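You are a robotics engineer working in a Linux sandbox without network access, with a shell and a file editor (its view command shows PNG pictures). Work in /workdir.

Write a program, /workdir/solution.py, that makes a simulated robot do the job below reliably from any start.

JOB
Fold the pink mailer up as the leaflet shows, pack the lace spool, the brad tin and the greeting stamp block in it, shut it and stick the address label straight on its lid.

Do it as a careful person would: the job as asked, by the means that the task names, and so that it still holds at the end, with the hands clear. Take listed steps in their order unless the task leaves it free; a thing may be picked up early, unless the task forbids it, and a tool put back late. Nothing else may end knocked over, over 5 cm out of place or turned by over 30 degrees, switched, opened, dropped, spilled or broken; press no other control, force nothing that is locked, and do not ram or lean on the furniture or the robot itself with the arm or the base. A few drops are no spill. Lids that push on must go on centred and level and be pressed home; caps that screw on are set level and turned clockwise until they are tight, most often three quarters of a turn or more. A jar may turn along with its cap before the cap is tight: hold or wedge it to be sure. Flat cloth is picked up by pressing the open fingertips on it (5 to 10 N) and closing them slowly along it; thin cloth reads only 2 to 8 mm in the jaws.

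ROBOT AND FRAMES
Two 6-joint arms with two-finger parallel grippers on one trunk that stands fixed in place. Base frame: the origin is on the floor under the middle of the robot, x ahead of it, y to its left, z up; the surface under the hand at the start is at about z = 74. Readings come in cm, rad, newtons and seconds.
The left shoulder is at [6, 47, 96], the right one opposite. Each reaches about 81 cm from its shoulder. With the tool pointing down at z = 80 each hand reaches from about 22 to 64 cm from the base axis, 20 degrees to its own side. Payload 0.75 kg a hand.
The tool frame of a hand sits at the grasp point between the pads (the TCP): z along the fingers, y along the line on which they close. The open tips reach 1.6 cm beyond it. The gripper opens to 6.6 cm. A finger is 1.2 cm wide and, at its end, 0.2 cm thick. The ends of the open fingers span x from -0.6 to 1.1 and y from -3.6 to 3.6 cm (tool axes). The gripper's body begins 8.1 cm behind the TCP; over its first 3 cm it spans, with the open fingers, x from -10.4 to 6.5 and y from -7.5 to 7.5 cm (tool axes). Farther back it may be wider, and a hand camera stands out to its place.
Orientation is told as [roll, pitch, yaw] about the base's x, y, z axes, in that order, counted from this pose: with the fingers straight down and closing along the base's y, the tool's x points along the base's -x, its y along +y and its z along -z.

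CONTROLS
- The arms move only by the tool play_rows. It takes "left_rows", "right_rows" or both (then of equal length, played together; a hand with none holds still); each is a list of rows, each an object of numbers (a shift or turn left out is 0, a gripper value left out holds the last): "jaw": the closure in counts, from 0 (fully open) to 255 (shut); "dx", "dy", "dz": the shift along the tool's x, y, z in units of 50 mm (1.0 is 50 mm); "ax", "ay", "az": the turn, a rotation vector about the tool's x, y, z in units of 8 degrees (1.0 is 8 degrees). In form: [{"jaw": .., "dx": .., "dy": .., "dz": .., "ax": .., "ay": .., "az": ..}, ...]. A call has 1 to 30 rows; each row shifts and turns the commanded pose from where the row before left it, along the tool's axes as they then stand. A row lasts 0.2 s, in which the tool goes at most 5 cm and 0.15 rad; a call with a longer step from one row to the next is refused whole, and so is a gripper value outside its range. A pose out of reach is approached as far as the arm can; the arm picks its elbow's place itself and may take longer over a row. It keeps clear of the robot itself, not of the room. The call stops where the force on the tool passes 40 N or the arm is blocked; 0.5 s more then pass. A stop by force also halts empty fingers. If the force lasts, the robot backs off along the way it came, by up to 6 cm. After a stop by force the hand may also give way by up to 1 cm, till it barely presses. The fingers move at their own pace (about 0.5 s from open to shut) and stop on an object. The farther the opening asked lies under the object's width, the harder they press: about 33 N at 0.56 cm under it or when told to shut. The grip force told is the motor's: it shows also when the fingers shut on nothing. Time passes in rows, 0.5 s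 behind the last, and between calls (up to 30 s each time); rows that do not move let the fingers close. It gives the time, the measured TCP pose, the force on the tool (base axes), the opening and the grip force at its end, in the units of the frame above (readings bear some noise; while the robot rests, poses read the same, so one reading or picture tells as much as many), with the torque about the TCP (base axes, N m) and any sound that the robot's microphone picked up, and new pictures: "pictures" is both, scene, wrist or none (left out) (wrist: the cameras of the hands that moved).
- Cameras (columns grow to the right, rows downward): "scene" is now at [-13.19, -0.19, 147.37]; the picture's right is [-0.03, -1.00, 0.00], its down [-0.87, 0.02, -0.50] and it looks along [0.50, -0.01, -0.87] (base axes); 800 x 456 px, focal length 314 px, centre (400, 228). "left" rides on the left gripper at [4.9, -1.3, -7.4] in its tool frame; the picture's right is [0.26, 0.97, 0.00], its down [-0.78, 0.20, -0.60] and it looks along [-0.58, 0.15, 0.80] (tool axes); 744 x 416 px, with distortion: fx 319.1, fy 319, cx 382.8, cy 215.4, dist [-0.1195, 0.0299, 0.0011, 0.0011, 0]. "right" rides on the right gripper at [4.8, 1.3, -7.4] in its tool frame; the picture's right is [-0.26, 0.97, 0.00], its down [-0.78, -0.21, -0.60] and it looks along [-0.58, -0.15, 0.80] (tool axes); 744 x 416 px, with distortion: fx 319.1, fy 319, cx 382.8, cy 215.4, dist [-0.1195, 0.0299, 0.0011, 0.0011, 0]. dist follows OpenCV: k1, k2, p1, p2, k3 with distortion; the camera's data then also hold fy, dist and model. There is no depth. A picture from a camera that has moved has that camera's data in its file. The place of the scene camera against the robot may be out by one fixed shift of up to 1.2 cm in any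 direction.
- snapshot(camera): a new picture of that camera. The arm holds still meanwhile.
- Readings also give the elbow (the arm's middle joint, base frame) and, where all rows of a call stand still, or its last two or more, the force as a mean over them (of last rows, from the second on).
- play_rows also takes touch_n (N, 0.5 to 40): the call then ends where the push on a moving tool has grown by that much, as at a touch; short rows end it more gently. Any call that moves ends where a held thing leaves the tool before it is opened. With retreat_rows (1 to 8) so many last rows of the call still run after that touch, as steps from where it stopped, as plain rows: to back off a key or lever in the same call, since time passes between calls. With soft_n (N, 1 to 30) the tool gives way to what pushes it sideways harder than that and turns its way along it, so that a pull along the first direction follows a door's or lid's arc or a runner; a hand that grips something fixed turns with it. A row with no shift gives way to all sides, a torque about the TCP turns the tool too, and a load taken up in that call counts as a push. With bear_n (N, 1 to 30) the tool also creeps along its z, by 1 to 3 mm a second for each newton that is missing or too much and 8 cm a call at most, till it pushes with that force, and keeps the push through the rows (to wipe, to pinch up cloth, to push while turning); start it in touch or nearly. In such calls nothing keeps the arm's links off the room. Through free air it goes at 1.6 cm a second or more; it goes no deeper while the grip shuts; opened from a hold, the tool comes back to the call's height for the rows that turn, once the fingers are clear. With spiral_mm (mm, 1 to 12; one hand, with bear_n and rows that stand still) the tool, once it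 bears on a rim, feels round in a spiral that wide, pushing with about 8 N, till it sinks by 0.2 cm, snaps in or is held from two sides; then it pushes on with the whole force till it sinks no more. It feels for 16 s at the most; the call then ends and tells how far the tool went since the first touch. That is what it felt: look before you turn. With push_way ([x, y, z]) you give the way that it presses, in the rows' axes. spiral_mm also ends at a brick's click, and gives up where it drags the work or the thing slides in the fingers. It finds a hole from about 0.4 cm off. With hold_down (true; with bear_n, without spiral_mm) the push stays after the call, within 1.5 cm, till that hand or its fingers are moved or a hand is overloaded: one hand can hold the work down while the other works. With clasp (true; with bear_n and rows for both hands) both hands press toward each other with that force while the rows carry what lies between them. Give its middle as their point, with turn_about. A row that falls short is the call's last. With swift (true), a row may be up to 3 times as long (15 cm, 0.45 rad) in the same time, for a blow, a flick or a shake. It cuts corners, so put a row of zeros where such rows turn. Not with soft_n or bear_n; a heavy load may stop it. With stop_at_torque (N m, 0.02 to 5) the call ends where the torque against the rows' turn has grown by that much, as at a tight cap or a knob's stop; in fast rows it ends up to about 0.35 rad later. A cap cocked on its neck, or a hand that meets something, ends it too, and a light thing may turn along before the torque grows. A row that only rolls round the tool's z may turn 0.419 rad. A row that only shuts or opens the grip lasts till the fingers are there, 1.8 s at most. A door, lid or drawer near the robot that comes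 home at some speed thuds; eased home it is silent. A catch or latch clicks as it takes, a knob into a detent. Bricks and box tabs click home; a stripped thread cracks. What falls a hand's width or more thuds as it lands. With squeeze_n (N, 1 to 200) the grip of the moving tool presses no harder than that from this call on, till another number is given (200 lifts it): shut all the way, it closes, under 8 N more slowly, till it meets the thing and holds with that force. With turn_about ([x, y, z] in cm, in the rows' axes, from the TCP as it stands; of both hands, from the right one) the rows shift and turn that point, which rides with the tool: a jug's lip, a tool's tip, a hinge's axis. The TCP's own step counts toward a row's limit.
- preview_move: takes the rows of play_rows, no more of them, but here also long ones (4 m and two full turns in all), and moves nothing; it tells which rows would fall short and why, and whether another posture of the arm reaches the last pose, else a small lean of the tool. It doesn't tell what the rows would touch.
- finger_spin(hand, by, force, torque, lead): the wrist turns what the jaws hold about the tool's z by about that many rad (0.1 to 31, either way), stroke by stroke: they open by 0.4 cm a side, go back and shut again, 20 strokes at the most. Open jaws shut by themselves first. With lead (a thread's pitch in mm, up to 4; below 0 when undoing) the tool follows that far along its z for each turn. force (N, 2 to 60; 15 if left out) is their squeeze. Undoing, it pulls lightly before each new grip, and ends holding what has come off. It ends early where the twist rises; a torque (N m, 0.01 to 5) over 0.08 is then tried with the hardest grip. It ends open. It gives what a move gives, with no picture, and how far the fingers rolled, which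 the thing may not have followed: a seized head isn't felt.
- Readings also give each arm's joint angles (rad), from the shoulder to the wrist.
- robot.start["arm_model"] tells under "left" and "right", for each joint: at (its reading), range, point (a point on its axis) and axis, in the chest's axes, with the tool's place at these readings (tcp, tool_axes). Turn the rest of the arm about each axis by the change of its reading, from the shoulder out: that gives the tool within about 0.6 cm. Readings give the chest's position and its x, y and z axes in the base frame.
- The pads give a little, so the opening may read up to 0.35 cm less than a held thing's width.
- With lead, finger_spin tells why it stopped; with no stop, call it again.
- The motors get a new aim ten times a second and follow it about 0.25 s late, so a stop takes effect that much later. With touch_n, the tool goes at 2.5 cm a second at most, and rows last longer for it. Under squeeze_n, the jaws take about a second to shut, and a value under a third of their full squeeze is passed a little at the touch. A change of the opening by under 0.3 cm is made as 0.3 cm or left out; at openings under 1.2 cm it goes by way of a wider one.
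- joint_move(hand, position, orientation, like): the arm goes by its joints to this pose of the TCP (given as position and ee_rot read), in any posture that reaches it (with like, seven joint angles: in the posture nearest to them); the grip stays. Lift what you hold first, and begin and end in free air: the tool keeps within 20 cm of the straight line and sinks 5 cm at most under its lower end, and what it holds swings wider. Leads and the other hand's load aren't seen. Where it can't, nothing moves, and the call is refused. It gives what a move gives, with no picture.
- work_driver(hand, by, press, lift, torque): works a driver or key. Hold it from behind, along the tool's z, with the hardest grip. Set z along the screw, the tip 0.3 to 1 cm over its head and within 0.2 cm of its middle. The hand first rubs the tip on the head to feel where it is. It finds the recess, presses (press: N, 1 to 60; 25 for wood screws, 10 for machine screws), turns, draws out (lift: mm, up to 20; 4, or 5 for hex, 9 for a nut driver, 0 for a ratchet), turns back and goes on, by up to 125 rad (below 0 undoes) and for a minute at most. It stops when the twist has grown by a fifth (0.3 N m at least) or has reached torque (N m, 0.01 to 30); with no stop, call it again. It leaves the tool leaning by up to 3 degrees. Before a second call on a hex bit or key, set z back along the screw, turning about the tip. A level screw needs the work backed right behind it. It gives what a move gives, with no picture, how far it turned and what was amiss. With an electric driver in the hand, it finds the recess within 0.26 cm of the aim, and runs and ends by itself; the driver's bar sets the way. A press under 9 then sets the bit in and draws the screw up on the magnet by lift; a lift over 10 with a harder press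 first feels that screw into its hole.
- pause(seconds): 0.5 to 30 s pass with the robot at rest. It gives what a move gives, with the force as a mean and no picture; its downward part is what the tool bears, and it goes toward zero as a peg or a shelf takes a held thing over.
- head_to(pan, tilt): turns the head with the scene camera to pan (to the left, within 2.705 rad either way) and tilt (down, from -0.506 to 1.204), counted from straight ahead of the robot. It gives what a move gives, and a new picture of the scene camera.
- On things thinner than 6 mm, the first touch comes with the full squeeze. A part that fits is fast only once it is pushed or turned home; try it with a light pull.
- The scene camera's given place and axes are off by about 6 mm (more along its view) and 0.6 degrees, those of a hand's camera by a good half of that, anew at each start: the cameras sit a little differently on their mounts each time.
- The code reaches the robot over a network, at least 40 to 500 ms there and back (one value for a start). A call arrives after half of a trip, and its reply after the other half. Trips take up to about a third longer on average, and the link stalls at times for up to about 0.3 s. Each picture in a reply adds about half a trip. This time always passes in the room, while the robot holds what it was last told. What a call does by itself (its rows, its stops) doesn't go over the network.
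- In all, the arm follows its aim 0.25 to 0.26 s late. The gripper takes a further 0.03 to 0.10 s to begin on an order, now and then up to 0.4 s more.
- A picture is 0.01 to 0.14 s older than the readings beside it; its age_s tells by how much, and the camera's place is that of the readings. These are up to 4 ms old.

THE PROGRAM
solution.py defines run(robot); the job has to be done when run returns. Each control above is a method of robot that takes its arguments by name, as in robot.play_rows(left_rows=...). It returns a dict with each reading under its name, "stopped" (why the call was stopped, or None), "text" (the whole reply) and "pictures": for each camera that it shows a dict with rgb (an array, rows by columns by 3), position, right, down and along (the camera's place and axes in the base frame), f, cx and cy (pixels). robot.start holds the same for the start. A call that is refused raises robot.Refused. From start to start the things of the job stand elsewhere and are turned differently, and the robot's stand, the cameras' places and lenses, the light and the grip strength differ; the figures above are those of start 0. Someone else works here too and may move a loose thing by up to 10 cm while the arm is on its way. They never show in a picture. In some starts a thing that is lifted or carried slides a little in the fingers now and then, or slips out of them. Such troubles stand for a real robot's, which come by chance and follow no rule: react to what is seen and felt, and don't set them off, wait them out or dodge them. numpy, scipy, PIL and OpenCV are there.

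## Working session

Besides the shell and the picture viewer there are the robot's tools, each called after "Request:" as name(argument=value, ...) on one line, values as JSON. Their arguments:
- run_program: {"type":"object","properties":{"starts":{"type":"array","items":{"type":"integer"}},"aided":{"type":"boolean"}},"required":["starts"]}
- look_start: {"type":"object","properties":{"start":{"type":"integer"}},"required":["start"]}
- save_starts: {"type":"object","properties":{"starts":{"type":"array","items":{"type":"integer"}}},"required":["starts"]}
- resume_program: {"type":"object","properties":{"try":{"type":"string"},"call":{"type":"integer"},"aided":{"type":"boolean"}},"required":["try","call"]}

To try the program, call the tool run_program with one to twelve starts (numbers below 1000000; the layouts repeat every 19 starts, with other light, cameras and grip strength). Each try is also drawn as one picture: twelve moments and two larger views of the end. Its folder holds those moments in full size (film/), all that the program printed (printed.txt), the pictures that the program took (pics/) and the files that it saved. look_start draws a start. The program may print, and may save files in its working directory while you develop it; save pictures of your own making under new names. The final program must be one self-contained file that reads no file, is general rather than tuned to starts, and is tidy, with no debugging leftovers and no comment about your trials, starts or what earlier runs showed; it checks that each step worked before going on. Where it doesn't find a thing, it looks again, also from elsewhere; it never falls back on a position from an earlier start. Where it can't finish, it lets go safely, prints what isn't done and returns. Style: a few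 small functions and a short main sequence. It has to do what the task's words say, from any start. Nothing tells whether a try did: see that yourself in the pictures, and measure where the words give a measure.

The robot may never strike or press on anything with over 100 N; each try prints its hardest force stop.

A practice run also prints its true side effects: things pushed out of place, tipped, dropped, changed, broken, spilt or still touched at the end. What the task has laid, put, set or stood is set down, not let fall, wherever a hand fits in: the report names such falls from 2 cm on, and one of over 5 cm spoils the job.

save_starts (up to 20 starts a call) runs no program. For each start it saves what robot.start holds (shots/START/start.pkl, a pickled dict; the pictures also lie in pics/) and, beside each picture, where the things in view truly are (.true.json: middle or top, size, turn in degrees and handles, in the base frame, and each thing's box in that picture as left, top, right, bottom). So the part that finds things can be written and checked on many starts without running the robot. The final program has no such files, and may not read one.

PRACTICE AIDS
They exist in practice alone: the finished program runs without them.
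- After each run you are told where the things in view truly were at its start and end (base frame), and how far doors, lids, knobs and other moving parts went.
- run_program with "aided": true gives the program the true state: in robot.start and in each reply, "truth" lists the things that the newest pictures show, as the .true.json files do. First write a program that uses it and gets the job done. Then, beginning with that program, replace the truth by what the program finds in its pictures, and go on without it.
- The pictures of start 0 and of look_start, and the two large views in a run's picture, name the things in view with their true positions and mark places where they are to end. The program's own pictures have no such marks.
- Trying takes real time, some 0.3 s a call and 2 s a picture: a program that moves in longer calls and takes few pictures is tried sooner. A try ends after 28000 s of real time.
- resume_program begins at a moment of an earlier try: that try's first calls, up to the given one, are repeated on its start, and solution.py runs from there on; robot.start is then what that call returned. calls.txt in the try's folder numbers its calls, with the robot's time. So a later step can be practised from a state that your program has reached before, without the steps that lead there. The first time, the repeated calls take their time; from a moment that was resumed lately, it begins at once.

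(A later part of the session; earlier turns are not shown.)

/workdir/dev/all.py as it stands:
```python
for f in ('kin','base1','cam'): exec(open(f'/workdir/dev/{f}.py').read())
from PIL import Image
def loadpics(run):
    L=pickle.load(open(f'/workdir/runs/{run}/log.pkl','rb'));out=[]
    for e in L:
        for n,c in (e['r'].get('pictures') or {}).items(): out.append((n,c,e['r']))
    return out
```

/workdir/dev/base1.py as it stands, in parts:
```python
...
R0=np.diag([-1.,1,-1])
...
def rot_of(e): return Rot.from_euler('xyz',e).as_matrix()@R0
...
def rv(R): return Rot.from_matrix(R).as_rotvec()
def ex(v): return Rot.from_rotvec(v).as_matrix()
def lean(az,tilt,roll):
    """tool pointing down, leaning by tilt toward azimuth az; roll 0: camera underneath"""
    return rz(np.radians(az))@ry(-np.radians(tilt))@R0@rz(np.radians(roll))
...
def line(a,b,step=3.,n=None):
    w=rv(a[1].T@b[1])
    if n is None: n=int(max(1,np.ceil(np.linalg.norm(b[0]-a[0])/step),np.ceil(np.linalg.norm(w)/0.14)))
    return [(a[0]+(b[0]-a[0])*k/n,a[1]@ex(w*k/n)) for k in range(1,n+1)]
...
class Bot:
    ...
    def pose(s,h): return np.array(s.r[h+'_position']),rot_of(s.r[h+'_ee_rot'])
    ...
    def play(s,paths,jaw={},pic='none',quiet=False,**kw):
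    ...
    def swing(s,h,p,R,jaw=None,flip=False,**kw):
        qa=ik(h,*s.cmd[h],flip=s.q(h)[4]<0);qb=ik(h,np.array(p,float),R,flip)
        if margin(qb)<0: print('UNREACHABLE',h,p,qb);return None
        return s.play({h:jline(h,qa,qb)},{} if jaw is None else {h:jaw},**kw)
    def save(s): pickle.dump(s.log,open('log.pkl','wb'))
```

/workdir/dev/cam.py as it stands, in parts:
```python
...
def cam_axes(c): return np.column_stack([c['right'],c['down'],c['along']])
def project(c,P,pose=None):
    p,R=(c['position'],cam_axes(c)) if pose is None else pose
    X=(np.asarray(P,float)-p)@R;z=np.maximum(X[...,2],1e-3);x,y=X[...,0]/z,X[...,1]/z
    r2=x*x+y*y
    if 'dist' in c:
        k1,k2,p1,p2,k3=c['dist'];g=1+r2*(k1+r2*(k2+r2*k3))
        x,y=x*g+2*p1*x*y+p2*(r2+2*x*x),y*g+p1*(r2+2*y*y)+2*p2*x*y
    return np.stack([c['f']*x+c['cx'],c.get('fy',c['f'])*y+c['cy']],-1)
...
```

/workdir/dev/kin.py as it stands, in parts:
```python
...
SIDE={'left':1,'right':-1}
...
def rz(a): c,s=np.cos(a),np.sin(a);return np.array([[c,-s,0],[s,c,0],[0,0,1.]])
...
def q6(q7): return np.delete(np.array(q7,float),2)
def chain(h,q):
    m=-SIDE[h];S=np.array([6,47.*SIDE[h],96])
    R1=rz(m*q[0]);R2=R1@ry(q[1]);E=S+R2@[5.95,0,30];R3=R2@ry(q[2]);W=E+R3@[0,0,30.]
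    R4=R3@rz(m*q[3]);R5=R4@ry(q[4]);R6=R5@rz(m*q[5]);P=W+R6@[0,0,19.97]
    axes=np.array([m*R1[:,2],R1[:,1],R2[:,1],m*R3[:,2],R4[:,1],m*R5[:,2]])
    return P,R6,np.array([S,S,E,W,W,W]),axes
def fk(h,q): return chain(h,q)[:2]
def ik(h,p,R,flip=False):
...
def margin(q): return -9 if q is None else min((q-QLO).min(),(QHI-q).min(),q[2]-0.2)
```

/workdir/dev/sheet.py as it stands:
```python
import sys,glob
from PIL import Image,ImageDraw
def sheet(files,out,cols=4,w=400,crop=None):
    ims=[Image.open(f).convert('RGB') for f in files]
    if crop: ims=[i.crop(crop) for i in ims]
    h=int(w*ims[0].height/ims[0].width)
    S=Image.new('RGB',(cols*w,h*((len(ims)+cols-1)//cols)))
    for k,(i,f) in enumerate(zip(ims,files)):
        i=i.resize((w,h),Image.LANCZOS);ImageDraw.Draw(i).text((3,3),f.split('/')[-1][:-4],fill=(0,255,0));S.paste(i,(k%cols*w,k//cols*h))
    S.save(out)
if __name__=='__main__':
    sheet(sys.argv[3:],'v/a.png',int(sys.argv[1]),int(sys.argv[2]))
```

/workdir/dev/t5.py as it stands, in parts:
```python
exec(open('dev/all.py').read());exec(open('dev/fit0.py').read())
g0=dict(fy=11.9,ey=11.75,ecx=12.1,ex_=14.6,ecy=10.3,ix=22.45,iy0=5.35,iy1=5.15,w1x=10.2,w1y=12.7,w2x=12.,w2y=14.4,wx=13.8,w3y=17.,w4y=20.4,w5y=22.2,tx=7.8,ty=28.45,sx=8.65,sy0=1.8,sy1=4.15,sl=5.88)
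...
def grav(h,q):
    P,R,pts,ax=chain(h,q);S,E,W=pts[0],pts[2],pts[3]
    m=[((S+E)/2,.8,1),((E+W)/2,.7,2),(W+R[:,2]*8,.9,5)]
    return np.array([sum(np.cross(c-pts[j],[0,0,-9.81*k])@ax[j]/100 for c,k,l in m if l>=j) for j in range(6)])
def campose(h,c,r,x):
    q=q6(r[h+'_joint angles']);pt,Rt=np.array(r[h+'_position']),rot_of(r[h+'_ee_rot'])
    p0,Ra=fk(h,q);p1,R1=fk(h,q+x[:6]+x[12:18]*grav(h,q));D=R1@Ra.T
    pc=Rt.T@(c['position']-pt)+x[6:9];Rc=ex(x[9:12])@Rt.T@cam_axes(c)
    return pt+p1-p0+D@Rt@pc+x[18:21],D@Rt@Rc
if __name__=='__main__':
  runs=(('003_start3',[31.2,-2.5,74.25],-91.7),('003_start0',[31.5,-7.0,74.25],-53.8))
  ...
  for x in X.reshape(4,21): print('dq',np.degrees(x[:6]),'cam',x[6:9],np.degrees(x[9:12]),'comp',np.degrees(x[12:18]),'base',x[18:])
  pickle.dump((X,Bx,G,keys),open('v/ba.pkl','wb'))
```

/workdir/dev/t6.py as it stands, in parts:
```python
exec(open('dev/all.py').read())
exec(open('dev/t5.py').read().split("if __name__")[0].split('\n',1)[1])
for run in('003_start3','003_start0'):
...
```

```bash
cd /workdir; cat > dev/e3.py <<'EOF'
def run(robot):
    B=Bot(robot)
    B.swing('right',[30,-25,100],R0,quiet=True)
    B.swing('left',[36,7,84],lean(-90,55,0),quiet=True)
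    R=lean(90,20,-90)
    print(ik('right',np.array([39,-3,98.]),R))
    B.swing('right',[37,-7,93],lean(90,10,0),quiet=True)
    for jaw in(0,255):
      for roll in (0,45,90,135,170,-135,-90,-45):
        B.swing('left',[36,7,84],lean(-90,55,roll),jaw=jaw,quiet=True)
        B.play({'right':[B.cmd['right']]*2},pic='wrist',quiet=True)
    B.swing('left',[33,25,100],lean(-60,20,0),quiet=True)
    for jaw in(0,64,128,192,255):
        B.play({h:[B.cmd[h]]*3 for h in SIDE},jaw={h:jaw for h in SIDE},pic='wrist',quiet=True)
        print(jaw,B.r['left_gripper_width'],B.r['right_gripper_width'])
    B.save()
EOF
cat dev/kin.py dev/base1.py dev/e3.py > solution.py
```

```text
(no output)
```

Request:
run_program(starts=[3])

```text
start 3: the program ran to its end; ended at 73 s after 41 calls; force stops 0; side effects: none; picture: runs/004_start3/film.png
truly, at the start (base frame, cm): pink mailer middle [31.2, -2.5, 74.1], turned -92.0 degrees; lace spool middle [29.0, 38.9, 75.3], turned 93.0 degrees; pink mailer inside top [31.6, -2.5, 74.3], turned -92.0 degrees; brad tin middle [29.5, 29.5, 75.3], turned -87.0 degrees; greeting stamp block middle [34.2, 34.5, 75.3], turned -87.0 degrees; address label middle [41.0, 34.8, 82.0], turned -87.0 degrees; pink mailer front wall middle [22.4, -2.2, 74.1], turned to 0.0 degrees (shut 90.0, open 0.0); pink mailer left outer wall middle [31.6, 10.0, 74.1], turned to -0.0 degrees (shut 90.0, open 0.0); pink mailer left front ear middle [22.9, 9.3, 74.1], turned to -0.0 degrees (shut 90.0, open 0.0); pink mailer left wall top middle [31.7, 13.5, 74.1], turned to 0.0 degrees (shut 90.0, open 0.0); pink mailer back wall middle [40.0, -2.7, 74.1], turned to -0.0 degrees (shut 90.0, open 0.0); pink mailer left back ear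 middle [40.2, 8.8, 74.1], turned to 0.0 degrees (shut 90.0, open 0.0); pink mailer left inner wall middle [31.8, 16.9, 74.1], turned to 0.0 degrees (shut 90.0, open 0.0); pink mailer right front ear middle [22.2, -13.7, 74.1], turned to -0.0 degrees (shut 90.0, open 0.0); pink mailer right outer wall middle [30.9, -15.0, 74.1], turned to -0.0 degrees (shut 90.0, open 0.0); pink mailer right back ear middle [39.6, -14.2, 74.1], turned to 0.0 degrees (shut 90.0, open 0.0)
truly, at the end (base frame, cm): pink mailer middle [31.2, -2.5, 74.1], turned -92.0 degrees; lace spool middle [29.0, 38.9, 75.3], turned 93.0 degrees; pink mailer inside top [31.6, -2.5, 74.3], turned -92.0 degrees; brad tin middle [29.5, 29.5, 75.3], turned -87.0 degrees; greeting stamp block middle [34.2, 34.5, 75.3], turned -87.0 degrees; address label middle [41.0, 34.8, 82.0], turned -87.0 degrees; pink mailer back wall middle [40.0, -2.7, 74.1], turned to -0.0 degrees (shut 90.0, open 0.0); pink mailer right back ear middle [39.6, -14.2, 74.1], turned to 0.0 degrees (shut 90.0, open 0.0); pink mailer right outer wall middle [30.9, -15.0, 74.1], turned to -0.0 degrees (shut 90.0, open 0.0); pink mailer lid middle [48.7, -2.9, 74.1], turned to -0.0 degrees (shut 90.0, open 0.0); pink mailer right lid wing middle [48.4, -13.5, 74.1], turned to 0.0 degrees (shut 90.0, open 0.0); pink mailer right wall top middle [30.8, -18.4, 74.1], turned to 0.0 degrees (shut 90.0, open 0.0); pink mailer front wall middle [22.4, -2.2, 74.1], turned to 0.0 degrees (shut 90.0, open 0.0); pink mailer left back ear middle [40.2, 8.8, 74.1], turned to 0.0 degrees (shut 90.0, open 0.0); pink mailer right inner wall middle [30.7, -21.9, 74.1], turned to 0.0 degrees (shut 90.0, open 0.0); pink mailer right front ear middle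 [22.2, -13.7, 74.1], turned to -0.0 degrees (shut 90.0, open 0.0)
truly, parts that move: pink mailer front wall turns from 90 (shut) to 0 (open) degrees: 0 at the start, 0 to 0 on the way, 0 at the end; pink mailer left outer wall turns from 90 (shut) to 0 (open) degrees: -0 at the start, -0 to -0 on the way, -0 at the end; pink mailer left front ear turns from 90 (shut) to 0 (open) degrees: -0 at the start, -0 to -0 on the way, -0 at the end; pink mailer left wall top turns from 90 (shut) to 0 (open) degrees: 0 at the start, 0 to 0 on the way, 0 at the end; pink mailer back wall turns from 90 (shut) to 0 (open) degrees: -0 at the start, -0 to -0 on the way, -0 at the end; pink mailer left back ear turns from 90 (shut) to 0 (open) degrees: 0 at the start, 0 to 0 on the way, 0 at the end; pink mailer left inner wall turns from 90 (shut) to 0 (open) degrees: 0 at the start, 0 to 0 on the way, 0 at the end; pink mailer right front ear turns from 90 (shut) to 0 (open) degrees: -0 at the start, -0 to -0 on the way, -0 at the end
[ 0.84  0.51  1.15  0.24  1.23 -2.35]
UNREACHABLE left [36, 7, 84] [ 0.67  0.51  1.97  1.65  0.7  -3.09]
UNREACHABLE left [36, 7, 84] [ 0.67  0.51  1.97  1.65  0.7  -3.09]
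0 6.6 6.6
64 4.9 4.9
128 3.3 3.3
192 1.6 1.6
255 0.0 0.0
```

```bash
cd /workdir; cat > dev/t7.py <<'EOF'
exec(open('dev/all.py').read())
X=pickle.load(open('v/ba.pkl','rb'))[0][0]
exec(open('dev/t5.py').read().split("if __name__")[0].split('\n',1)[1])
P=loadpics('004_start3');ims=[]
for k in (0,2,5,7,9,12):
    n,c,r=P[k];pose=campose(n,c,r,X[1])
    q=q6(r['left_joint angles']);p,R=fk('left',q+X[0,:6]+X[0,12:18]*grav('left',q));p=p+X[0,18:]
    # view plane through the tool axis, facing the camera
    d=R.T@(pose[0]-p);ax=1 if abs(d[0])>abs(d[1]) else 0
    s=22;U,Z=np.meshgrid(np.arange(-12*s,12*s)/s,np.arange(-16*s,4*s)/s)
    G=p+U[...,None]*R[:,ax]+Z[...,None]*R[:,2];uv=project(c,G,pose).astype(np.float32)
    im=cv2.remap((255*(c['rgb']/255.)**.6).astype(np.uint8),uv[...,0],uv[...,1],cv2.INTER_CUBIC)
    for i in range(0,24,2): im[::3,i*s]=(0,200,0) if i!=12 else (0,0,255)
    for i in range(0,20,2): im[i*s,::3]=(0,200,0) if i!=16 else (0,0,255)
    cv2.putText(im,'xy'[ax]+str(d.round(0)),(5,20),0,.6,(255,255,0),2);ims.append(im)
Image.fromarray(np.vstack([np.hstack(ims[:3]),np.hstack(ims[3:])])).save('v/a.png')
EOF
python3 dev/t7.py
```

```text
(no output)
```

View /workdir/v/a.png

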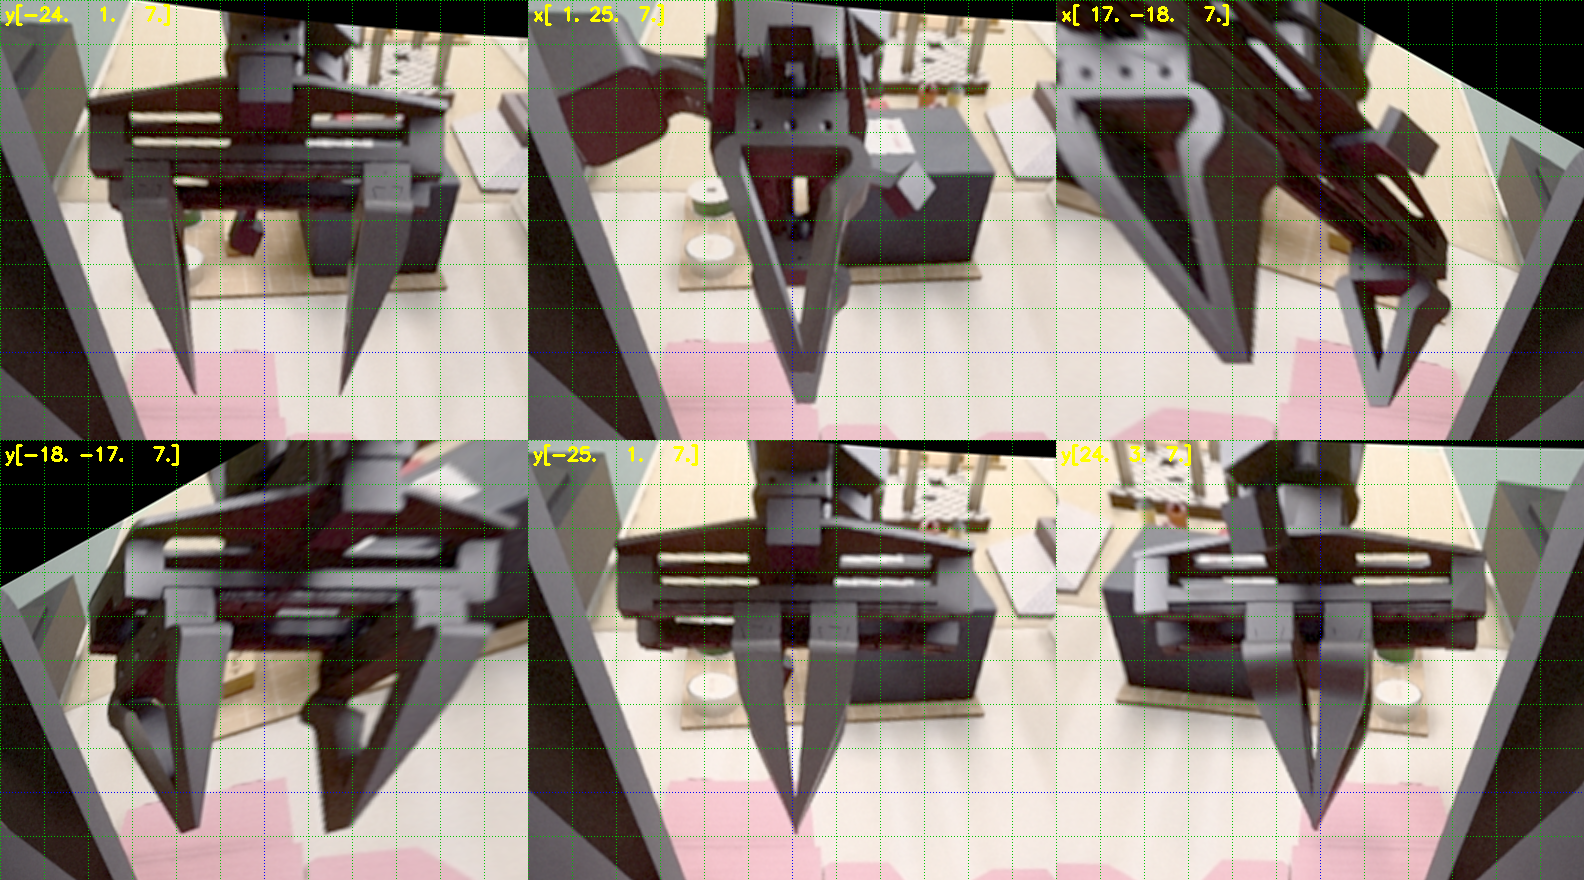

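```bash
cd /workdir; cat > dev/t8.py <<'EOF'
exec(open('dev/all.py').read())
X=pickle.load(open('v/ba.pkl','rb'))[0][0]
P=loadpics('004_start3');ims=[]
for n,c,r in P[-10:]:
    w=r[n+'_gripper_width']
    if w not in(6.6,3.3,0): continue
    x=X[int(n=='right')];pt,Rt=np.array(r[n+'_position']),rot_of(r[n+'_ee_rot'])
    pose=(Rt.T@(c['position']-pt)+x[6:9],ex(x[9:12])@Rt.T@cam_axes(c))
    for sg in((1,-1) if w else (1,)):
        T=np.array([[x_,sg*w/2,z] for x_,z in((0,1.6),(1,1.6),(-.6,0),(1.1,0))]);uv=project(c,T,pose);c0=(uv[0]-[30,25]).astype(int)
        im=cv2.resize((255*(c['rgb'][c0[1]:c0[1]+80,c0[0]:c0[0]+60]/255.)**.6).astype(np.uint8),None,fx=5,fy=5,interpolation=cv2.INTER_CUBIC)
        for u in uv: cv2.circle(im,tuple(((u-c0+.5)*5).astype(int).tolist()),3,(0,255,0),-1)
        cv2.putText(im,f'{n} {w} {sg} {c0}',(5,20),0,.6,(0,0,255),2);ims.append(im)
Image.fromarray(np.vstack([np.hstack(ims[:5]),np.hstack(ims[5:])])).save('v/a.png')
EOF
python3 dev/t8.py
```

```text
(no output)
```

View /workdir/v/a.png

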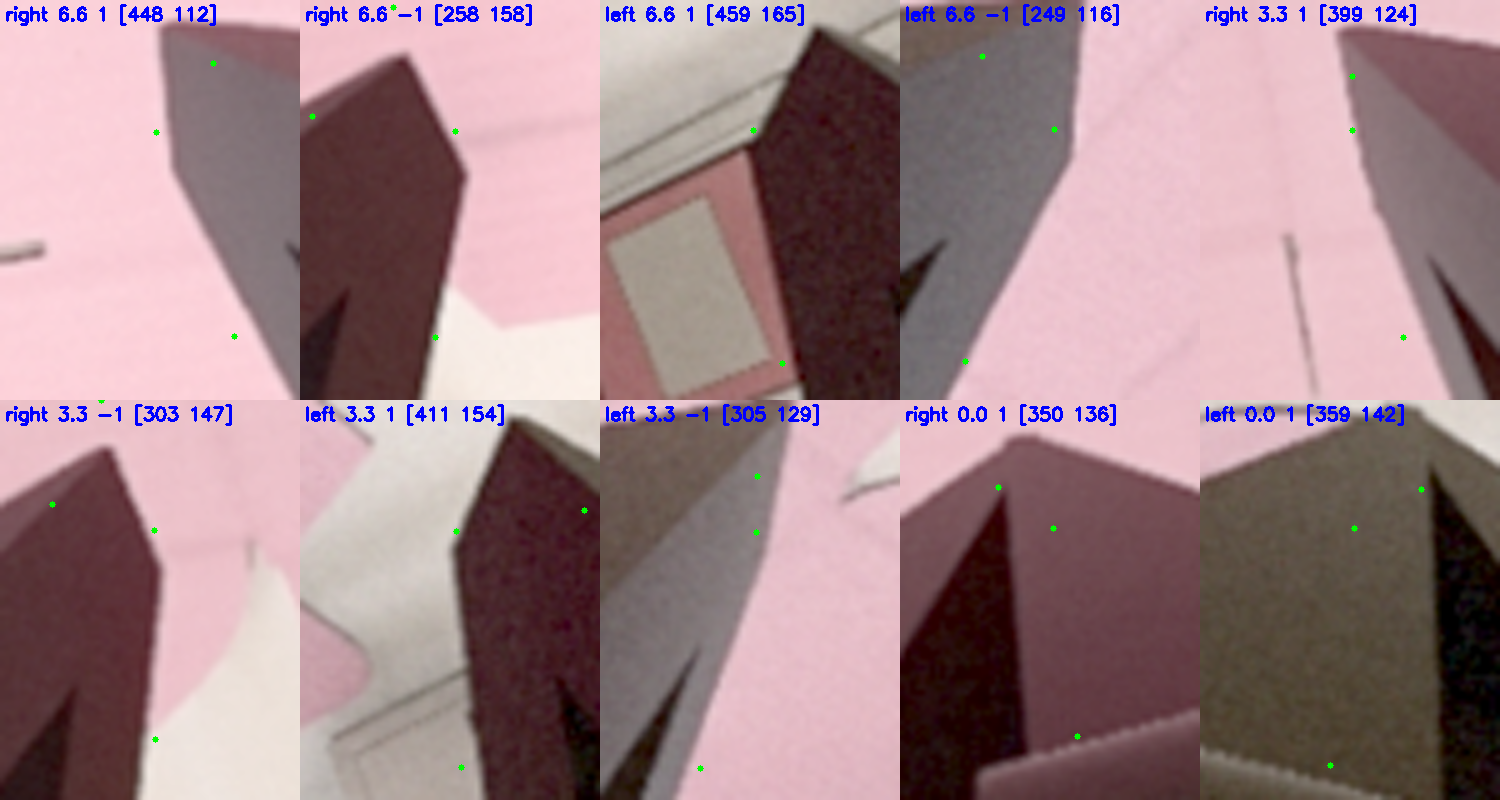

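```bash
cd /workdir
python3 - <<'EOF'
import pickle,numpy as np
X=pickle.load(open('/workdir/v/ba.pkl','rb'))[0]
open('/workdir/dev/cal.py','w').write('CAL={3:%s,0:%s}\n'%(X[0].round(5).tolist(),X[1].round(5).tolist()))
EOF
cat > dev/base2.py <<'EOF'
DEAD=np.radians([.08,.85,.45,.15,.3,.25])
LOG=open('out.txt','w')
def say(*a): print(*a,file=LOG,flush=True)
def grav(h,q):
    P,R,pts,ax=chain(h,q);S,E,W=pts[0],pts[2],pts[3]
    m=[((S+E)/2,.8,1),((E+W)/2,.7,2),(W+R[:,2]*8,.9,5)]
    return np.array([sum(np.cross(c-pts[j],[0,0,-9.81*k])@ax[j]/100 for c,k,l in m if l>=j) for j in range(6)])
def tipoff(sg=0,w=6.6): return np.array([.25,sg*w/2,1.6])
class T(Bot):
    """true-space control with fixed calibration"""
    def __init__(s,robot,cal,state=None):
        Bot.__init__(s,robot);s.cal=dict(zip(SIDE,np.array(cal)))
        s.want={h:s.true(h) for h in SIDE};s.way={h:np.zeros(6) for h in SIDE};s.bias={h:np.zeros(6) for h in SIDE};s.qw={h:s.q(h) for h in SIDE}
        s.off={h:tipoff() for h in SIDE};s.box=(np.zeros(3),np.eye(3));s.n=0
    def true(s,h):
        x=s.cal[h];q=s.q(h);p,R=fk(h,q+x[:6]+x[12:18]*grav(h,q));return p+x[18:],R
    def tip(s,h):
        p,R=s.true(h);return (p+R@s.off[h]-s.box[0])@s.box[1]
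    def motor(s,h,p,R):
        x=s.cal[h];q=ik(h,p-x[18:],R)
        if margin(q)<-.02: raise RuntimeError(f'unreachable {h} {p} {q}')
        return q-x[:6]-x[12:18]*grav(h,q)
    def plan(s,h,poses):
        out=[]
        for p,R in poses:
            q=s.motor(h,p,R);d=q-s.qw[h];s.qw[h]=q
            s.way[h]=np.clip(s.way[h]+d/np.radians(.1),-1,1)
            out.append(fk(h,q+s.way[h]*DEAD+s.bias[h]))
        s.want[h]=poses[-1];return out
    def W(s,h,t,R):
        R=s.box[1]@R;return s.box[0]+s.box[1]@np.array(t,float)-R@s.off[h],R
    def via(s,h,pts,step=1.):
        P=[s.want[h]]
        for t,R in pts:
            b=s.W(h,t,R);a=P[-1];o=s.off[h]
            A,Bb=(a[0]+a[1]@o,a[1]),(b[0]+b[1]@o,b[1])
            n=int(max(1,np.ceil(np.linalg.norm(A[0]-Bb[0])/step),np.ceil(np.linalg.norm(rv(a[1].T@b[1]))/min(.1,.05*step))))
            P+=[(p-R_@o,R_) for p,R_ in line(A,Bb,n=n)]
        return P[1:]
    def run(s,moves,step=1.,jaw={},pic='none',tag='',**kw):
        s.play({h:s.plan(h,s.via(h,pts,step)) for h,pts in moves.items()},jaw,pic,quiet=True,**kw);s.report(moves,tag)
    def report(s,hs,tag=''):
        s.n+=1
        for h in hs:
            w=(s.want[h][0]+s.want[h][1]@s.off[h]-s.box[0])@s.box[1]
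            say('%s t%.0f'%(tag,s.r['time']),h[0],s.tip(h),'err',s.tip(h)-w,'F',s.r[h+'_ft_force'],s.r['stopped'] or '',[l for l in s.r['text'].split('\n') if 'sound' in l or 'click' in l] or '')
        if s.r.get('pictures') and 'truth' in s.r: say('     ',s.angles())
    def angles(s):
        t=s.r['truth'];m=t[0]
        return ' '.join('%s=%.0f'%(''.join(w[0] for w in a['name'].split()[2:]),a['now']) for a in t if 'now' in a and abs(a['now'])>.5)+f"  box {m['centre']} {m['yaw']} {m['tilt']}"
    def jump(s,h,t,R,jaw=None,**kw):
        b=s.W(h,t,R);qa=ik(h,*s.want[h]);qb=ik(h,*b)
        if margin(qb)<-.02: raise RuntimeError(f'unreachable {h} {b[0]} {qb}')
        for n in range(1,200):
            P=[fk(h,qa+(qb-qa)*k/n) for k in range(n+1)]
            if all(np.linalg.norm(a[0]-c[0])<3 and np.linalg.norm(rv(a[1].T@c[1]))<.105 for a,c in zip(P,P[1:])): break
        s.play({h:s.plan(h,P[1:])},{} if jaw is None else {h:jaw},quiet=True,**kw);s.report([h],'jump')
    def settle(s,h,tol=.12,n=3):
        for i in range(n):
            e=s.qw[h]-s.q(h);p,R=s.true(h);w=s.want[h]
            if np.linalg.norm(p+R@s.off[h]-w[0]-w[1]@s.off[h])<tol: break
            s.bias[h]=s.bias[h]+e*.9;m=abs(e)>np.radians(.08);s.way[h][m]=np.sign(e[m])
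            s.play({h:s.plan(h,[s.want[h]])},quiet=True);s.report([h],' settle')
    def look(s,pic='both',hs=SIDE,tag='look'):
        s.play({h:[s.cmd[h]] for h in hs},pic=pic,quiet=True);s.report([],tag)
def azim(B,h,t):
    w=B.box[1].T@(B.box[0]-[6,47*SIDE[h],0])+t;return np.degrees(np.arctan2(w[1],w[0]))
EOF
cat > dev/e4.py <<'EOF'
def run(robot):
    B=T(robot,CAL[3]);B.box=(np.array([31.2,-2.5,74.]),rz(np.radians(-91.7)))
    Rr=lean(150,30,0)
    B.jump('right',[5,0,3],Rr,jaw=255);B.settle('right')
    for z in(1,.5,0,-.5): B.run({'right':[([5,0,z],Rr)]},.5,tag='press')
    B.off['left']=tipoff(-1)
    Rl=lean(0,35,-90);say(B.box[1]@Rl)
    B.jump('left',[-24,0,3],Rl);B.settle('left')
    for z in(.6,.3,0): B.run({'left':[([-23.5,0,z],Rl)]},.5,tag='down')
    B.look()
    for x in(-22.8,-22.4,-22.,-21.6): B.run({'left':[([x,0,0.05],Rl)]},.2,tag='in')
    B.look()
    def arc(a,r): return [-9.33-r*np.cos(np.radians(a)),0,.12+r*np.sin(np.radians(a))]
    for a in(3,6,10,15): B.run({'left':[(arc(a,12.3),Rl)]},.3,tag='up',pic='both')
    for a,r in((20,10),(25,8),(40,6),(60,5.5),(90,5.5),(60,5.5),(30,6)): B.run({'left':[(arc(a,r),Rl)]},1,tag='up %d'%a,pic='both')
    B.save()
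EOF
cat > dev/mk.sh <<'EOF'
cd /workdir; cat dev/kin.py dev/base1.py dev/cal.py dev/base2.py dev/$1.py > solution.py
EOF
sh dev/mk.sh e4
```

```text
(no output)
```

Request:
run_program(starts=[3], aided=true)

```text
start 3: the program crashed; ended at 16 s after 12 calls; force stops 2, the hardest at 52 N; side effects: swap box is still touched; picture: runs/005_start3/film.png
truly, at the start (base frame, cm): pink mailer middle [31.2, -2.5, 74.1], turned -92.0 degrees; lace spool middle [29.0, 38.9, 75.3], turned 93.0 degrees; pink mailer inside top [31.6, -2.5, 74.3], turned -92.0 degrees; brad tin middle [29.5, 29.5, 75.3], turned -87.0 degrees; greeting stamp block middle [34.2, 34.5, 75.3], turned -87.0 degrees; address label middle [41.0, 34.8, 82.0], turned -87.0 degrees; pink mailer front wall middle [22.4, -2.2, 74.1], turned to 0.0 degrees (shut 90.0, open 0.0); pink mailer left outer wall middle [31.6, 10.0, 74.1], turned to -0.0 degrees (shut 90.0, open 0.0); pink mailer left front ear middle [22.9, 9.3, 74.1], turned to -0.0 degrees (shut 90.0, open 0.0); pink mailer left wall top middle [31.7, 13.5, 74.1], turned to 0.0 degrees (shut 90.0, open 0.0); pink mailer back wall middle [40.0, -2.7, 74.1], turned to -0.0 degrees (shut 90.0, open 0.0); pink mailer left back ear middle [40.2, 8.8, 74.1], turned to 0.0 degrees (shut 90.0, open 0.0); pink mailer left inner wall middle [31.8, 16.9, 74.1], turned to 0.0 degrees (shut 90.0, open 0.0); pink mailer right front ear middle [22.2, -13.7, 74.1], turned to -0.0 degrees (shut 90.0, open 0.0); pink mailer right outer wall middle [30.9, -15.0, 74.1], turned to -0.0 degrees (shut 90.0, open 0.0); pink mailer right back ear middle [39.6, -14.2, 74.1], turned to 0.0 degrees (shut 90.0, open 0.0)
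truly, at the end (base frame, cm): pink mailer middle [31.6, -1.9, 74.1], turned -92.0 degrees; lace spool middle [29.0, 38.9, 75.3], turned 93.0 degrees; pink mailer inside top [32.0, -1.9, 74.3], turned -92.0 degrees; brad tin middle [29.5, 29.5, 75.3], turned -87.0 degrees; greeting stamp block middle [34.2, 34.4, 75.3], turned -87.0 degrees; address label middle [41.1, 34.8, 82.0], turned -87.0 degrees; pink mailer right outer wall middle [31.3, -14.4, 74.2], turned to 0.0 degrees (shut 90.0, open 0.0); pink mailer left inner wall middle [32.2, 17.5, 74.2], turned to -0.0 degrees (shut 90.0, open 0.0); pink mailer right wall top middle [31.2, -17.9, 74.2], turned to -0.0 degrees (shut 90.0, open 0.0); pink mailer back wall middle [40.5, -2.2, 74.1], turned to -0.0 degrees (shut 90.0, open 0.0); pink mailer front wall middle [22.9, -1.7, 74.2], turned to 0.0 degrees (shut 90.0, open 0.0); pink mailer right back ear middle [40.0, -13.7, 74.2], turned to 0.0 degrees (shut 90.0, open 0.0); pink mailer right front ear middle [22.6, -13.2, 74.2], turned to 0.0 degrees (shut 90.0, open 0.0); pink mailer left wall top middle [32.1, 14.0, 74.2], turned to 0.0 degrees (shut 90.0, open 0.0); brown project board middle [39.0, 34.7, 74.2], turned -87.0 degrees; pink mailer right inner wall middle [31.0, -21.3, 74.2], turned to -0.0 degrees (shut 90.0, open 0.0)
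truly, parts that move: pink mailer front wall turns from 90 (shut) to 0 (open) degrees: 0 at the start, 0 to 0 on the way, 0 at the end; pink mailer left outer wall turns from 90 (shut) to 0 (open) degrees: -0 at the start, -0 to -0 on the way, 0 at the end; pink mailer left front ear turns from 90 (shut) to 0 (open) degrees: -0 at the start, -0 to -0 on the way, -0 at the end; pink mailer left wall top turns from 90 (shut) to 0 (open) degrees: 0 at the start, 0 to 0 on the way, 0 at the end; pink mailer back wall turns from 90 (shut) to 0 (open) degrees: -0 at the start, -0 to -0 on the way, -0 at the end; pink mailer left back ear turns from 90 (shut) to 0 (open) degrees: 0 at the start, 0 to 0 on the way, 0 at the end; pink mailer left inner wall turns from 90 (shut) to 0 (open) degrees: 0 at the start, 0 to 0 on the way, -0 at the end; pink mailer right front ear turns from 90 (shut) to 0 (open) degrees: -0 at the start, -0 to -0 on the way, 0 at the end
Traceback (most recent call last):
  File "solution.py", line 161, in run
    B.jump('left',[-24,0,3],Rl);B.settle('left')
                                ~~~~~~~~^^^^^^^^
  File "solution.py", line 149, in settle
    s.play({h:s.plan(h,[s.want[h]])},quiet=True);s.report([h],' settle')
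    ~~~~~~^^^^^^^^^^^^^^^^^^^^^^^^^^^^^^^^^^^^^^
  File "solution.py", line 69, in play
    s.r=s.robot.play_rows(**a,pictures=pic if i+30>=n else 'none',**kw)
        ~~~~~~~~~~~~~~~~~^^^^^^^^^^^^^^^^^^^^^^^^^^^^^^^^^^^^^^^^^^^^^^
Refused: row 1 steps farther than a row can; nothing moved
```

```bash
cd /workdir; d=$(ls -d runs/* | tail -1); cat $d/out.txt; python3 dev/sheet.py 4 400 $(ls $d/pics/*left.png | tail -12)
```

```text
jump t3 r [ 4.88 -0.1   3.42] err [-0.12 -0.1   0.42] F [2.8, 3.3, -4.1]  
 settle t4 r [ 5.16 -0.23  2.49] err [ 0.16 -0.23 -0.51] F [0.7, 0.9, 2.4]  
 settle t5 r [ 4.9  -0.01  3.09] err [-0.1  -0.01  0.09] F [-0.3, 1.9, -3.2]  
 settle t6 r [4.88 0.08 3.2 ] err [-0.12  0.08  0.2 ] F [0.3, 0.3, -3.7]  
press t7 r [4.89 0.26 1.1 ] err [-0.11  0.26  0.1 ] F [-2.2, -2.4, 1.8]  
press t8 r [4.97 0.32 0.59] err [-0.03  0.32  0.09] F [-3.5, -3.1, 2.5]  
press t9 r [4.63 0.44 0.56] err [-0.37  0.44  0.56] F [-2.8, -5.1, 9.0]  
press t9 r [4.43 0.61 0.5 ] err [-0.57  0.61  1.  ] F [-4.8, -6.4, 16.9]  
[[-1.    0.02 -0.02]
 [ 0.03  0.82 -0.57]
 [-0.   -0.57 -0.82]]
jump t14 l [-23.82   0.79   4.24] err [0.18 0.79 1.24] F [-3.6, 5.8, 37.9]  
 settle t14 l [-23.77   0.83   4.34] err [0.23 0.83 1.34] F [-1.3, 0.8, 8.0] stopped in row 1 (left hand): the force on the tool passed its limit at 52 N (the readings are from after the stop); the commanded pose is now the measured one 
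 settle t16 l [-23.73   0.76   4.35] err [0.27 0.76 1.35] F [-1.0, 1.0, 8.4] stopped in row 1 (left hand): the force on the tool passed its limit at 48 N (the readings are from after the stop); the commanded pose is now the measured one 
```

```bash
cd /workdir; sed -i "s/B.off\['left'\]=tipoff(-1)/B.off['left']=tipoff(1)/; s/Rl=lean(0,35,-90)/Rl=lean(0,25,90)/; s/for z in(1,.5,0,-.5)/for z in(1,.5,0,-.2)/" dev/e4.py
python3 - <<'EOF'
s=open('/workdir/dev/base2.py').read()
s=s.replace("s.play({h:s.plan(h,[s.want[h]])},quiet=True);s.report([h],' settle')","s.play({h:s.plan(h,[s.want[h]])},quiet=True)\n        s.report([h],' settle')")
s=s.replace("s.bias[h]=s.bias[h]+e*.9;m=abs(e)>np.radians(.08);s.way[h][m]=np.sign(e[m])","m=abs(e)>np.radians(.06);same=np.sign(e)*s.way[h]>.5;s.bias[h]=s.bias[h]+e*np.where(same,.9,.3);s.way[h][m]=np.sign(e[m])*np.where(same,1,.7)[m]")
s=s.replace("        if s.r.get('pictures') and 'truth' in s.r: say('     ',s.angles())","        if 'truth' in s.r:\n            a=s.angles()\n            if a!=getattr(s,'last',''): say('       ',a)\n            s.last=a")
open('/workdir/dev/base2.py','w').write(s)
EOF
sh dev/mk.sh e4
```

```text
(no output)
```

Request:
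run_program(starts=[3], aided=true)

```text
start 3: the program crashed; ended at 21 s after 15 calls; force stops 1, the hardest at 56 N; side effects: parcel board is still touched; swap box is still touched; picture: runs/006_start3/film.png
truly, at the start (base frame, cm): pink mailer middle [31.2, -2.5, 74.1], turned -92.0 degrees; lace spool middle [29.0, 38.9, 75.3], turned 93.0 degrees; pink mailer inside top [31.6, -2.5, 74.3], turned -92.0 degrees; brad tin middle [29.5, 29.5, 75.3], turned -87.0 degrees; greeting stamp block middle [34.2, 34.5, 75.3], turned -87.0 degrees; address label middle [41.0, 34.8, 82.0], turned -87.0 degrees; pink mailer front wall middle [22.4, -2.2, 74.1], turned to 0.0 degrees (shut 90.0, open 0.0); pink mailer left outer wall middle [31.6, 10.0, 74.1], turned to -0.0 degrees (shut 90.0, open 0.0); pink mailer left front ear middle [22.9, 9.3, 74.1], turned to -0.0 degrees (shut 90.0, open 0.0); pink mailer left wall top middle [31.7, 13.5, 74.1], turned to 0.0 degrees (shut 90.0, open 0.0); pink mailer back wall middle [40.0, -2.7, 74.1], turned to -0.0 degrees (shut 90.0, open 0.0); pink mailer left back ear middle [40.2, 8.8, 74.1], turned to 0.0 degrees (shut 90.0, open 0.0); pink mailer left inner wall middle [31.8, 16.9, 74.1], turned to 0.0 degrees (shut 90.0, open 0.0); pink mailer right front ear middle [22.2, -13.7, 74.1], turned to -0.0 degrees (shut 90.0, open 0.0); pink mailer right outer wall middle [30.9, -15.0, 74.1], turned to -0.0 degrees (shut 90.0, open 0.0); pink mailer right back ear middle [39.6, -14.2, 74.1], turned to 0.0 degrees (shut 90.0, open 0.0)
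truly, at the end (base frame, cm): pink mailer middle [31.5, -2.0, 74.1], turned -92.0 degrees; lace spool middle [28.9, 38.9, 75.3], turned 93.0 degrees; pink mailer inside top [31.9, -2.0, 74.3], turned -92.0 degrees; brad tin middle [29.4, 29.5, 75.3], turned -87.0 degrees; greeting stamp block middle [34.2, 34.4, 75.3], turned -87.0 degrees; address label middle [41.0, 34.8, 82.0], turned -87.0 degrees; pink mailer right outer wall middle [31.2, -14.5, 74.2], turned to 0.0 degrees (shut 90.0, open 0.0); pink mailer left inner wall middle [32.1, 17.4, 74.2], turned to -0.0 degrees (shut 90.0, open 0.0); pink mailer front wall middle [22.7, -1.8, 74.2], turned to 0.0 degrees (shut 90.0, open 0.0); pink mailer back wall middle [40.3, -2.3, 74.1], turned to -0.0 degrees (shut 90.0, open 0.0); pink mailer right front ear middle [22.5, -13.3, 74.2], turned to 0.0 degrees (shut 90.0, open 0.0); pink mailer right wall top middle [31.1, -18.0, 74.2], turned to -0.0 degrees (shut 90.0, open 0.0); pink mailer right back ear middle [39.8, -13.8, 74.2], turned to 0.0 degrees (shut 90.0, open 0.0); brown project board middle [39.0, 34.7, 74.2], turned -87.0 degrees; pink mailer left wall top middle [32.0, 13.9, 74.2], turned to -0.0 degrees (shut 90.0, open 0.0); pink mailer right inner wall middle [31.0, -21.4, 74.2], turned to -0.0 degrees (shut 90.0, open 0.0)
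truly, parts that move: pink mailer front wall turns from 90 (shut) to 0 (open) degrees: 0 at the start, 0 to 0 on the way, 0 at the end; pink mailer left outer wall turns from 90 (shut) to 0 (open) degrees: -0 at the start, -0 to -0 on the way, 0 at the end; pink mailer left front ear turns from 90 (shut) to 0 (open) degrees: -0 at the start, -0 to -0 on the way, -0 at the end; pink mailer left wall top turns from 90 (shut) to 0 (open) degrees: 0 at the start, 0 to 0 on the way, -0 at the end; pink mailer back wall turns from 90 (shut) to 0 (open) degrees: -0 at the start, -0 to -0 on the way, -0 at the end; pink mailer left back ear turns from 90 (shut) to 0 (open) degrees: 0 at the start, 0 to 0 on the way, 0 at the end; pink mailer left inner wall turns from 90 (shut) to 0 (open) degrees: 0 at the start, 0 to 0 on the way, -0 at the end; pink mailer right front ear turns from 90 (shut) to 0 (open) degrees: -0 at the start, -0 to -0 on the way, 0 at the end
Traceback (most recent call last):
  File "solution.py", line 166, in run
    for z in(.6,.3,0): B.run({'left':[([-23.5,0,z],Rl)]},.5,tag='down')
                       ~~~~~^^^^^^^^^^^^^^^^^^^^^^^^^^^^^^^^^^^^^^^^^^^
  File "solution.py", line 127, in run
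    s.play({h:s.plan(h,s.via(h,pts,step)) for h,pts in moves.items()},jaw,pic,quiet=True,**kw);s.report(moves,tag)
    ~~~~~~^^^^^^^^^^^^^^^^^^^^^^^^^^^^^^^^^^^^^^^^^^^^^^^^^^^^^^^^^^^^^^^^^^^^^^^^^^^^^^^^^^^^
  File "solution.py", line 69, in play
    s.r=s.robot.play_rows(**a,pictures=pic if i+30>=n else 'none',**kw)
        ~~~~~~~~~~~~~~~~~^^^^^^^^^^^^^^^^^^^^^^^^^^^^^^^^^^^^^^^^^^^^^^
Refused: row 1 steps farther than a row can; nothing moved
```

```bash
cd /workdir; d=$(ls -d runs/* | tail -1); cat $d/out.txt; python3 dev/sheet.py 4 400 $(ls $d/pics/*left.png | tail -12)
```

```text
jump t3 r [ 4.88 -0.1   3.42] err [-0.12 -0.1   0.42] F [2.8, 3.3, -4.1]  
          box [31.2, -2.5, 74.1] -92.0 0
 settle t6 r [5.08 0.15 2.89] err [ 0.08  0.15 -0.11] F [0.3, -0.5, -3.7]  
press t7 r [4.79 0.21 1.07] err [-0.21  0.21  0.07] F [-2.1, -2.7, 1.7]  
press t8 r [4.87 0.21 0.54] err [-0.13  0.21  0.04] F [-3.3, -3.1, 2.5]  
press t9 r [4.53 0.37 0.52] err [-0.47  0.37  0.52] F [-2.9, -6.2, 11.4]  
          box [31.4, -2.2, 74.1] -92.0 0
press t10 r [4.45 0.45 0.51] err [-0.55  0.45  0.71] F [-3.5, -5.3, 12.5]  
          box [31.4, -2.1, 74.1] -92.0 0
[[ 1.   -0.03 -0.01]
 [-0.03 -0.91 -0.42]
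 [-0.    0.42 -0.91]]
jump t18 l [-24.18   0.78   3.44] err [-0.18  0.78  0.44] F [1.2, 2.9, 21.9]  
          box [31.5, -2.1, 74.1] -92.0 0
 settle t20 l [-24.21   0.78   3.41] err [-0.21  0.78  0.41] F [9.2, 1.7, 28.4]  
down t21 l [-24.21   0.78   3.43] err [-0.71  0.78  2.83] F [-2.5, 1.3, 8.7] stopped in row 3 (left hand): the force on the tool passed its limit at 56 N (the readings are from after the stop); the commanded pose is now the measured one 
          box [31.5, -2.0, 74.1] -92.0 0
```

```bash
cd /workdir; sed -i "s/B.off\['left'\]=tipoff(1)/B.off['left']=tipoff(-1)/; s/Rl=lean(0,25,90)/Rl=lean(0,35,90)/; s/;say(B.box\[1\]@Rl)/;B.off['left']=tipoff(-np.sign(Rl[2,1]))/" dev/e4.py; sh dev/mk.sh e4
```

```text
(no output)
```

Request:
run_program(starts=[3], aided=true)

```text
start 3: the program crashed; ended at 40 s after 30 calls; force stops 2, the hardest at 48 N; side effects: swap box is still touched; picture: runs/007_start3/film.png
truly, at the start (base frame, cm): pink mailer middle [31.2, -2.5, 74.1], turned -92.0 degrees; lace spool middle [29.0, 38.9, 75.3], turned 93.0 degrees; pink mailer inside top [31.6, -2.5, 74.3], turned -92.0 degrees; brad tin middle [29.5, 29.5, 75.3], turned -87.0 degrees; greeting stamp block middle [34.2, 34.5, 75.3], turned -87.0 degrees; address label middle [41.0, 34.8, 82.0], turned -87.0 degrees; pink mailer front wall middle [22.4, -2.2, 74.1], turned to 0.0 degrees (shut 90.0, open 0.0); pink mailer left outer wall middle [31.6, 10.0, 74.1], turned to -0.0 degrees (shut 90.0, open 0.0); pink mailer left front ear middle [22.9, 9.3, 74.1], turned to -0.0 degrees (shut 90.0, open 0.0); pink mailer left wall top middle [31.7, 13.5, 74.1], turned to 0.0 degrees (shut 90.0, open 0.0); pink mailer back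 wall middle [40.0, -2.7, 74.1], turned to -0.0 degrees (shut 90.0, open 0.0); pink mailer left back ear middle [40.2, 8.8, 74.1], turned to 0.0 degrees (shut 90.0, open 0.0); pink mailer left inner wall middle [31.8, 16.9, 74.1], turned to 0.0 degrees (shut 90.0, open 0.0); pink mailer right front ear middle [22.2, -13.7, 74.1], turned to -0.0 degrees (shut 90.0, open 0.0); pink mailer right outer wall middle [30.9, -15.0, 74.1], turned to -0.0 degrees (shut 90.0, open 0.0); pink mailer right back ear middle [39.6, -14.2, 74.1], turned to 0.0 degrees (shut 90.0, open 0.0)
truly, at the end (base frame, cm): pink mailer middle [31.6, -2.7, 74.1], turned -91.0 degrees; lace spool middle [29.0, 38.9, 75.3], turned 93.0 degrees; pink mailer inside top [32.0, -2.7, 74.3], turned -91.0 degrees; brad tin middle [29.5, 29.5, 75.3], turned -87.0 degrees; greeting stamp block middle [34.2, 34.5, 75.3], turned -87.0 degrees; address label middle [41.0, 34.8, 82.0], turned -87.0 degrees; pink mailer right outer wall middle [31.3, -15.2, 74.2], turned to 0.0 degrees (shut 90.0, open 0.0); pink mailer left outer wall middle [31.8, 9.8, 74.2], turned to 0.0 degrees (shut 90.0, open 0.0); pink mailer left wall top middle [31.9, 13.3, 74.2], turned to 0.0 degrees (shut 90.0, open 0.0); pink mailer front wall middle [22.8, -2.5, 74.2], turned to 0.0 degrees (shut 90.0, open 0.0); pink mailer back wall middle [40.4, -2.9, 74.2], turned to 0.0 degrees (shut 90.0, open 0.0); pink mailer left front ear middle [23.1, 9.0, 74.2], turned to 0.0 degrees (shut 90.0, open 0.0); pink mailer right front ear middle [22.7, -14.0, 74.2], turned to 0.0 degrees (shut 90.0, open 0.0); pink mailer right back ear middle [40.0, -14.4, 74.2], turned to 0.0 degrees (shut 90.0, open 0.0); pink mailer right wall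 top middle [31.2, -18.7, 74.1], turned to -0.0 degrees (shut 90.0, open 0.0); pink mailer left inner wall middle [32.0, 16.7, 74.2], turned to 0.0 degrees (shut 90.0, open 0.0)
truly, parts that move: pink mailer front wall turns from 90 (shut) to 0 (open) degrees: 0 at the start, 0 to 0 on the way, 0 at the end; pink mailer left outer wall turns from 90 (shut) to 0 (open) degrees: -0 at the start, -0 to -0 on the way, 0 at the end; pink mailer left front ear turns from 90 (shut) to 0 (open) degrees: -0 at the start, -0 to -0 on the way, 0 at the end; pink mailer left wall top turns from 90 (shut) to 0 (open) degrees: 0 at the start, 0 to 0 on the way, 0 at the end; pink mailer back wall turns from 90 (shut) to 0 (open) degrees: -0 at the start, -0 to -0 on the way, 0 at the end; pink mailer left back ear turns from 90 (shut) to 0 (open) degrees: 0 at the start, 0 to 0 on the way, 0 at the end; pink mailer left inner wall turns from 90 (shut) to 0 (open) degrees: 0 at the start, 0 to 0 on the way, 0 at the end; pink mailer right front ear turns from 90 (shut) to 0 (open) degrees: -0 at the start, -0 to -0 on the way, 0 at the end
Traceback (most recent call last):
  File "solution.py", line 172, in run
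    for a,r in((20,10),(25,8),(40,6),(60,5.5),(90,5.5),(60,5.5),(30,6)): B.run({'left':[(arc(a,r),Rl)]},1,tag='up %d'%a,pic='both')
                                                                         ~~~~~^^^^^^^^^^^^^^^^^^^^^^^^^^^^^^^^^^^^^^^^^^^^^^^^^^^^^
  File "solution.py", line 127, in run
    s.play({h:s.plan(h,s.via(h,pts,step)) for h,pts in moves.items()},jaw,pic,quiet=True,**kw);s.report(moves,tag)
              ~~~~~~^^^^^^^^^^^^^^^^^^^^^
  File "solution.py", line 112, in plan
    q=s.motor(h,p,R);d=q-s.qw[h];s.qw[h]=q
  File "solution.py", line 107, in motor
    if margin(q)<-.02: raise RuntimeError(f'unreachable {h} {p} {q}')
                       ^^^^^^^^^^^^^^^^^^^^^^^^^^^^^^^^^^^^^^^^^^^^^^
RuntimeError: unreachable left [31.23  6.88 82.33] [0.85 0.43 1.97 1.02 0.48 3.1 ]
```

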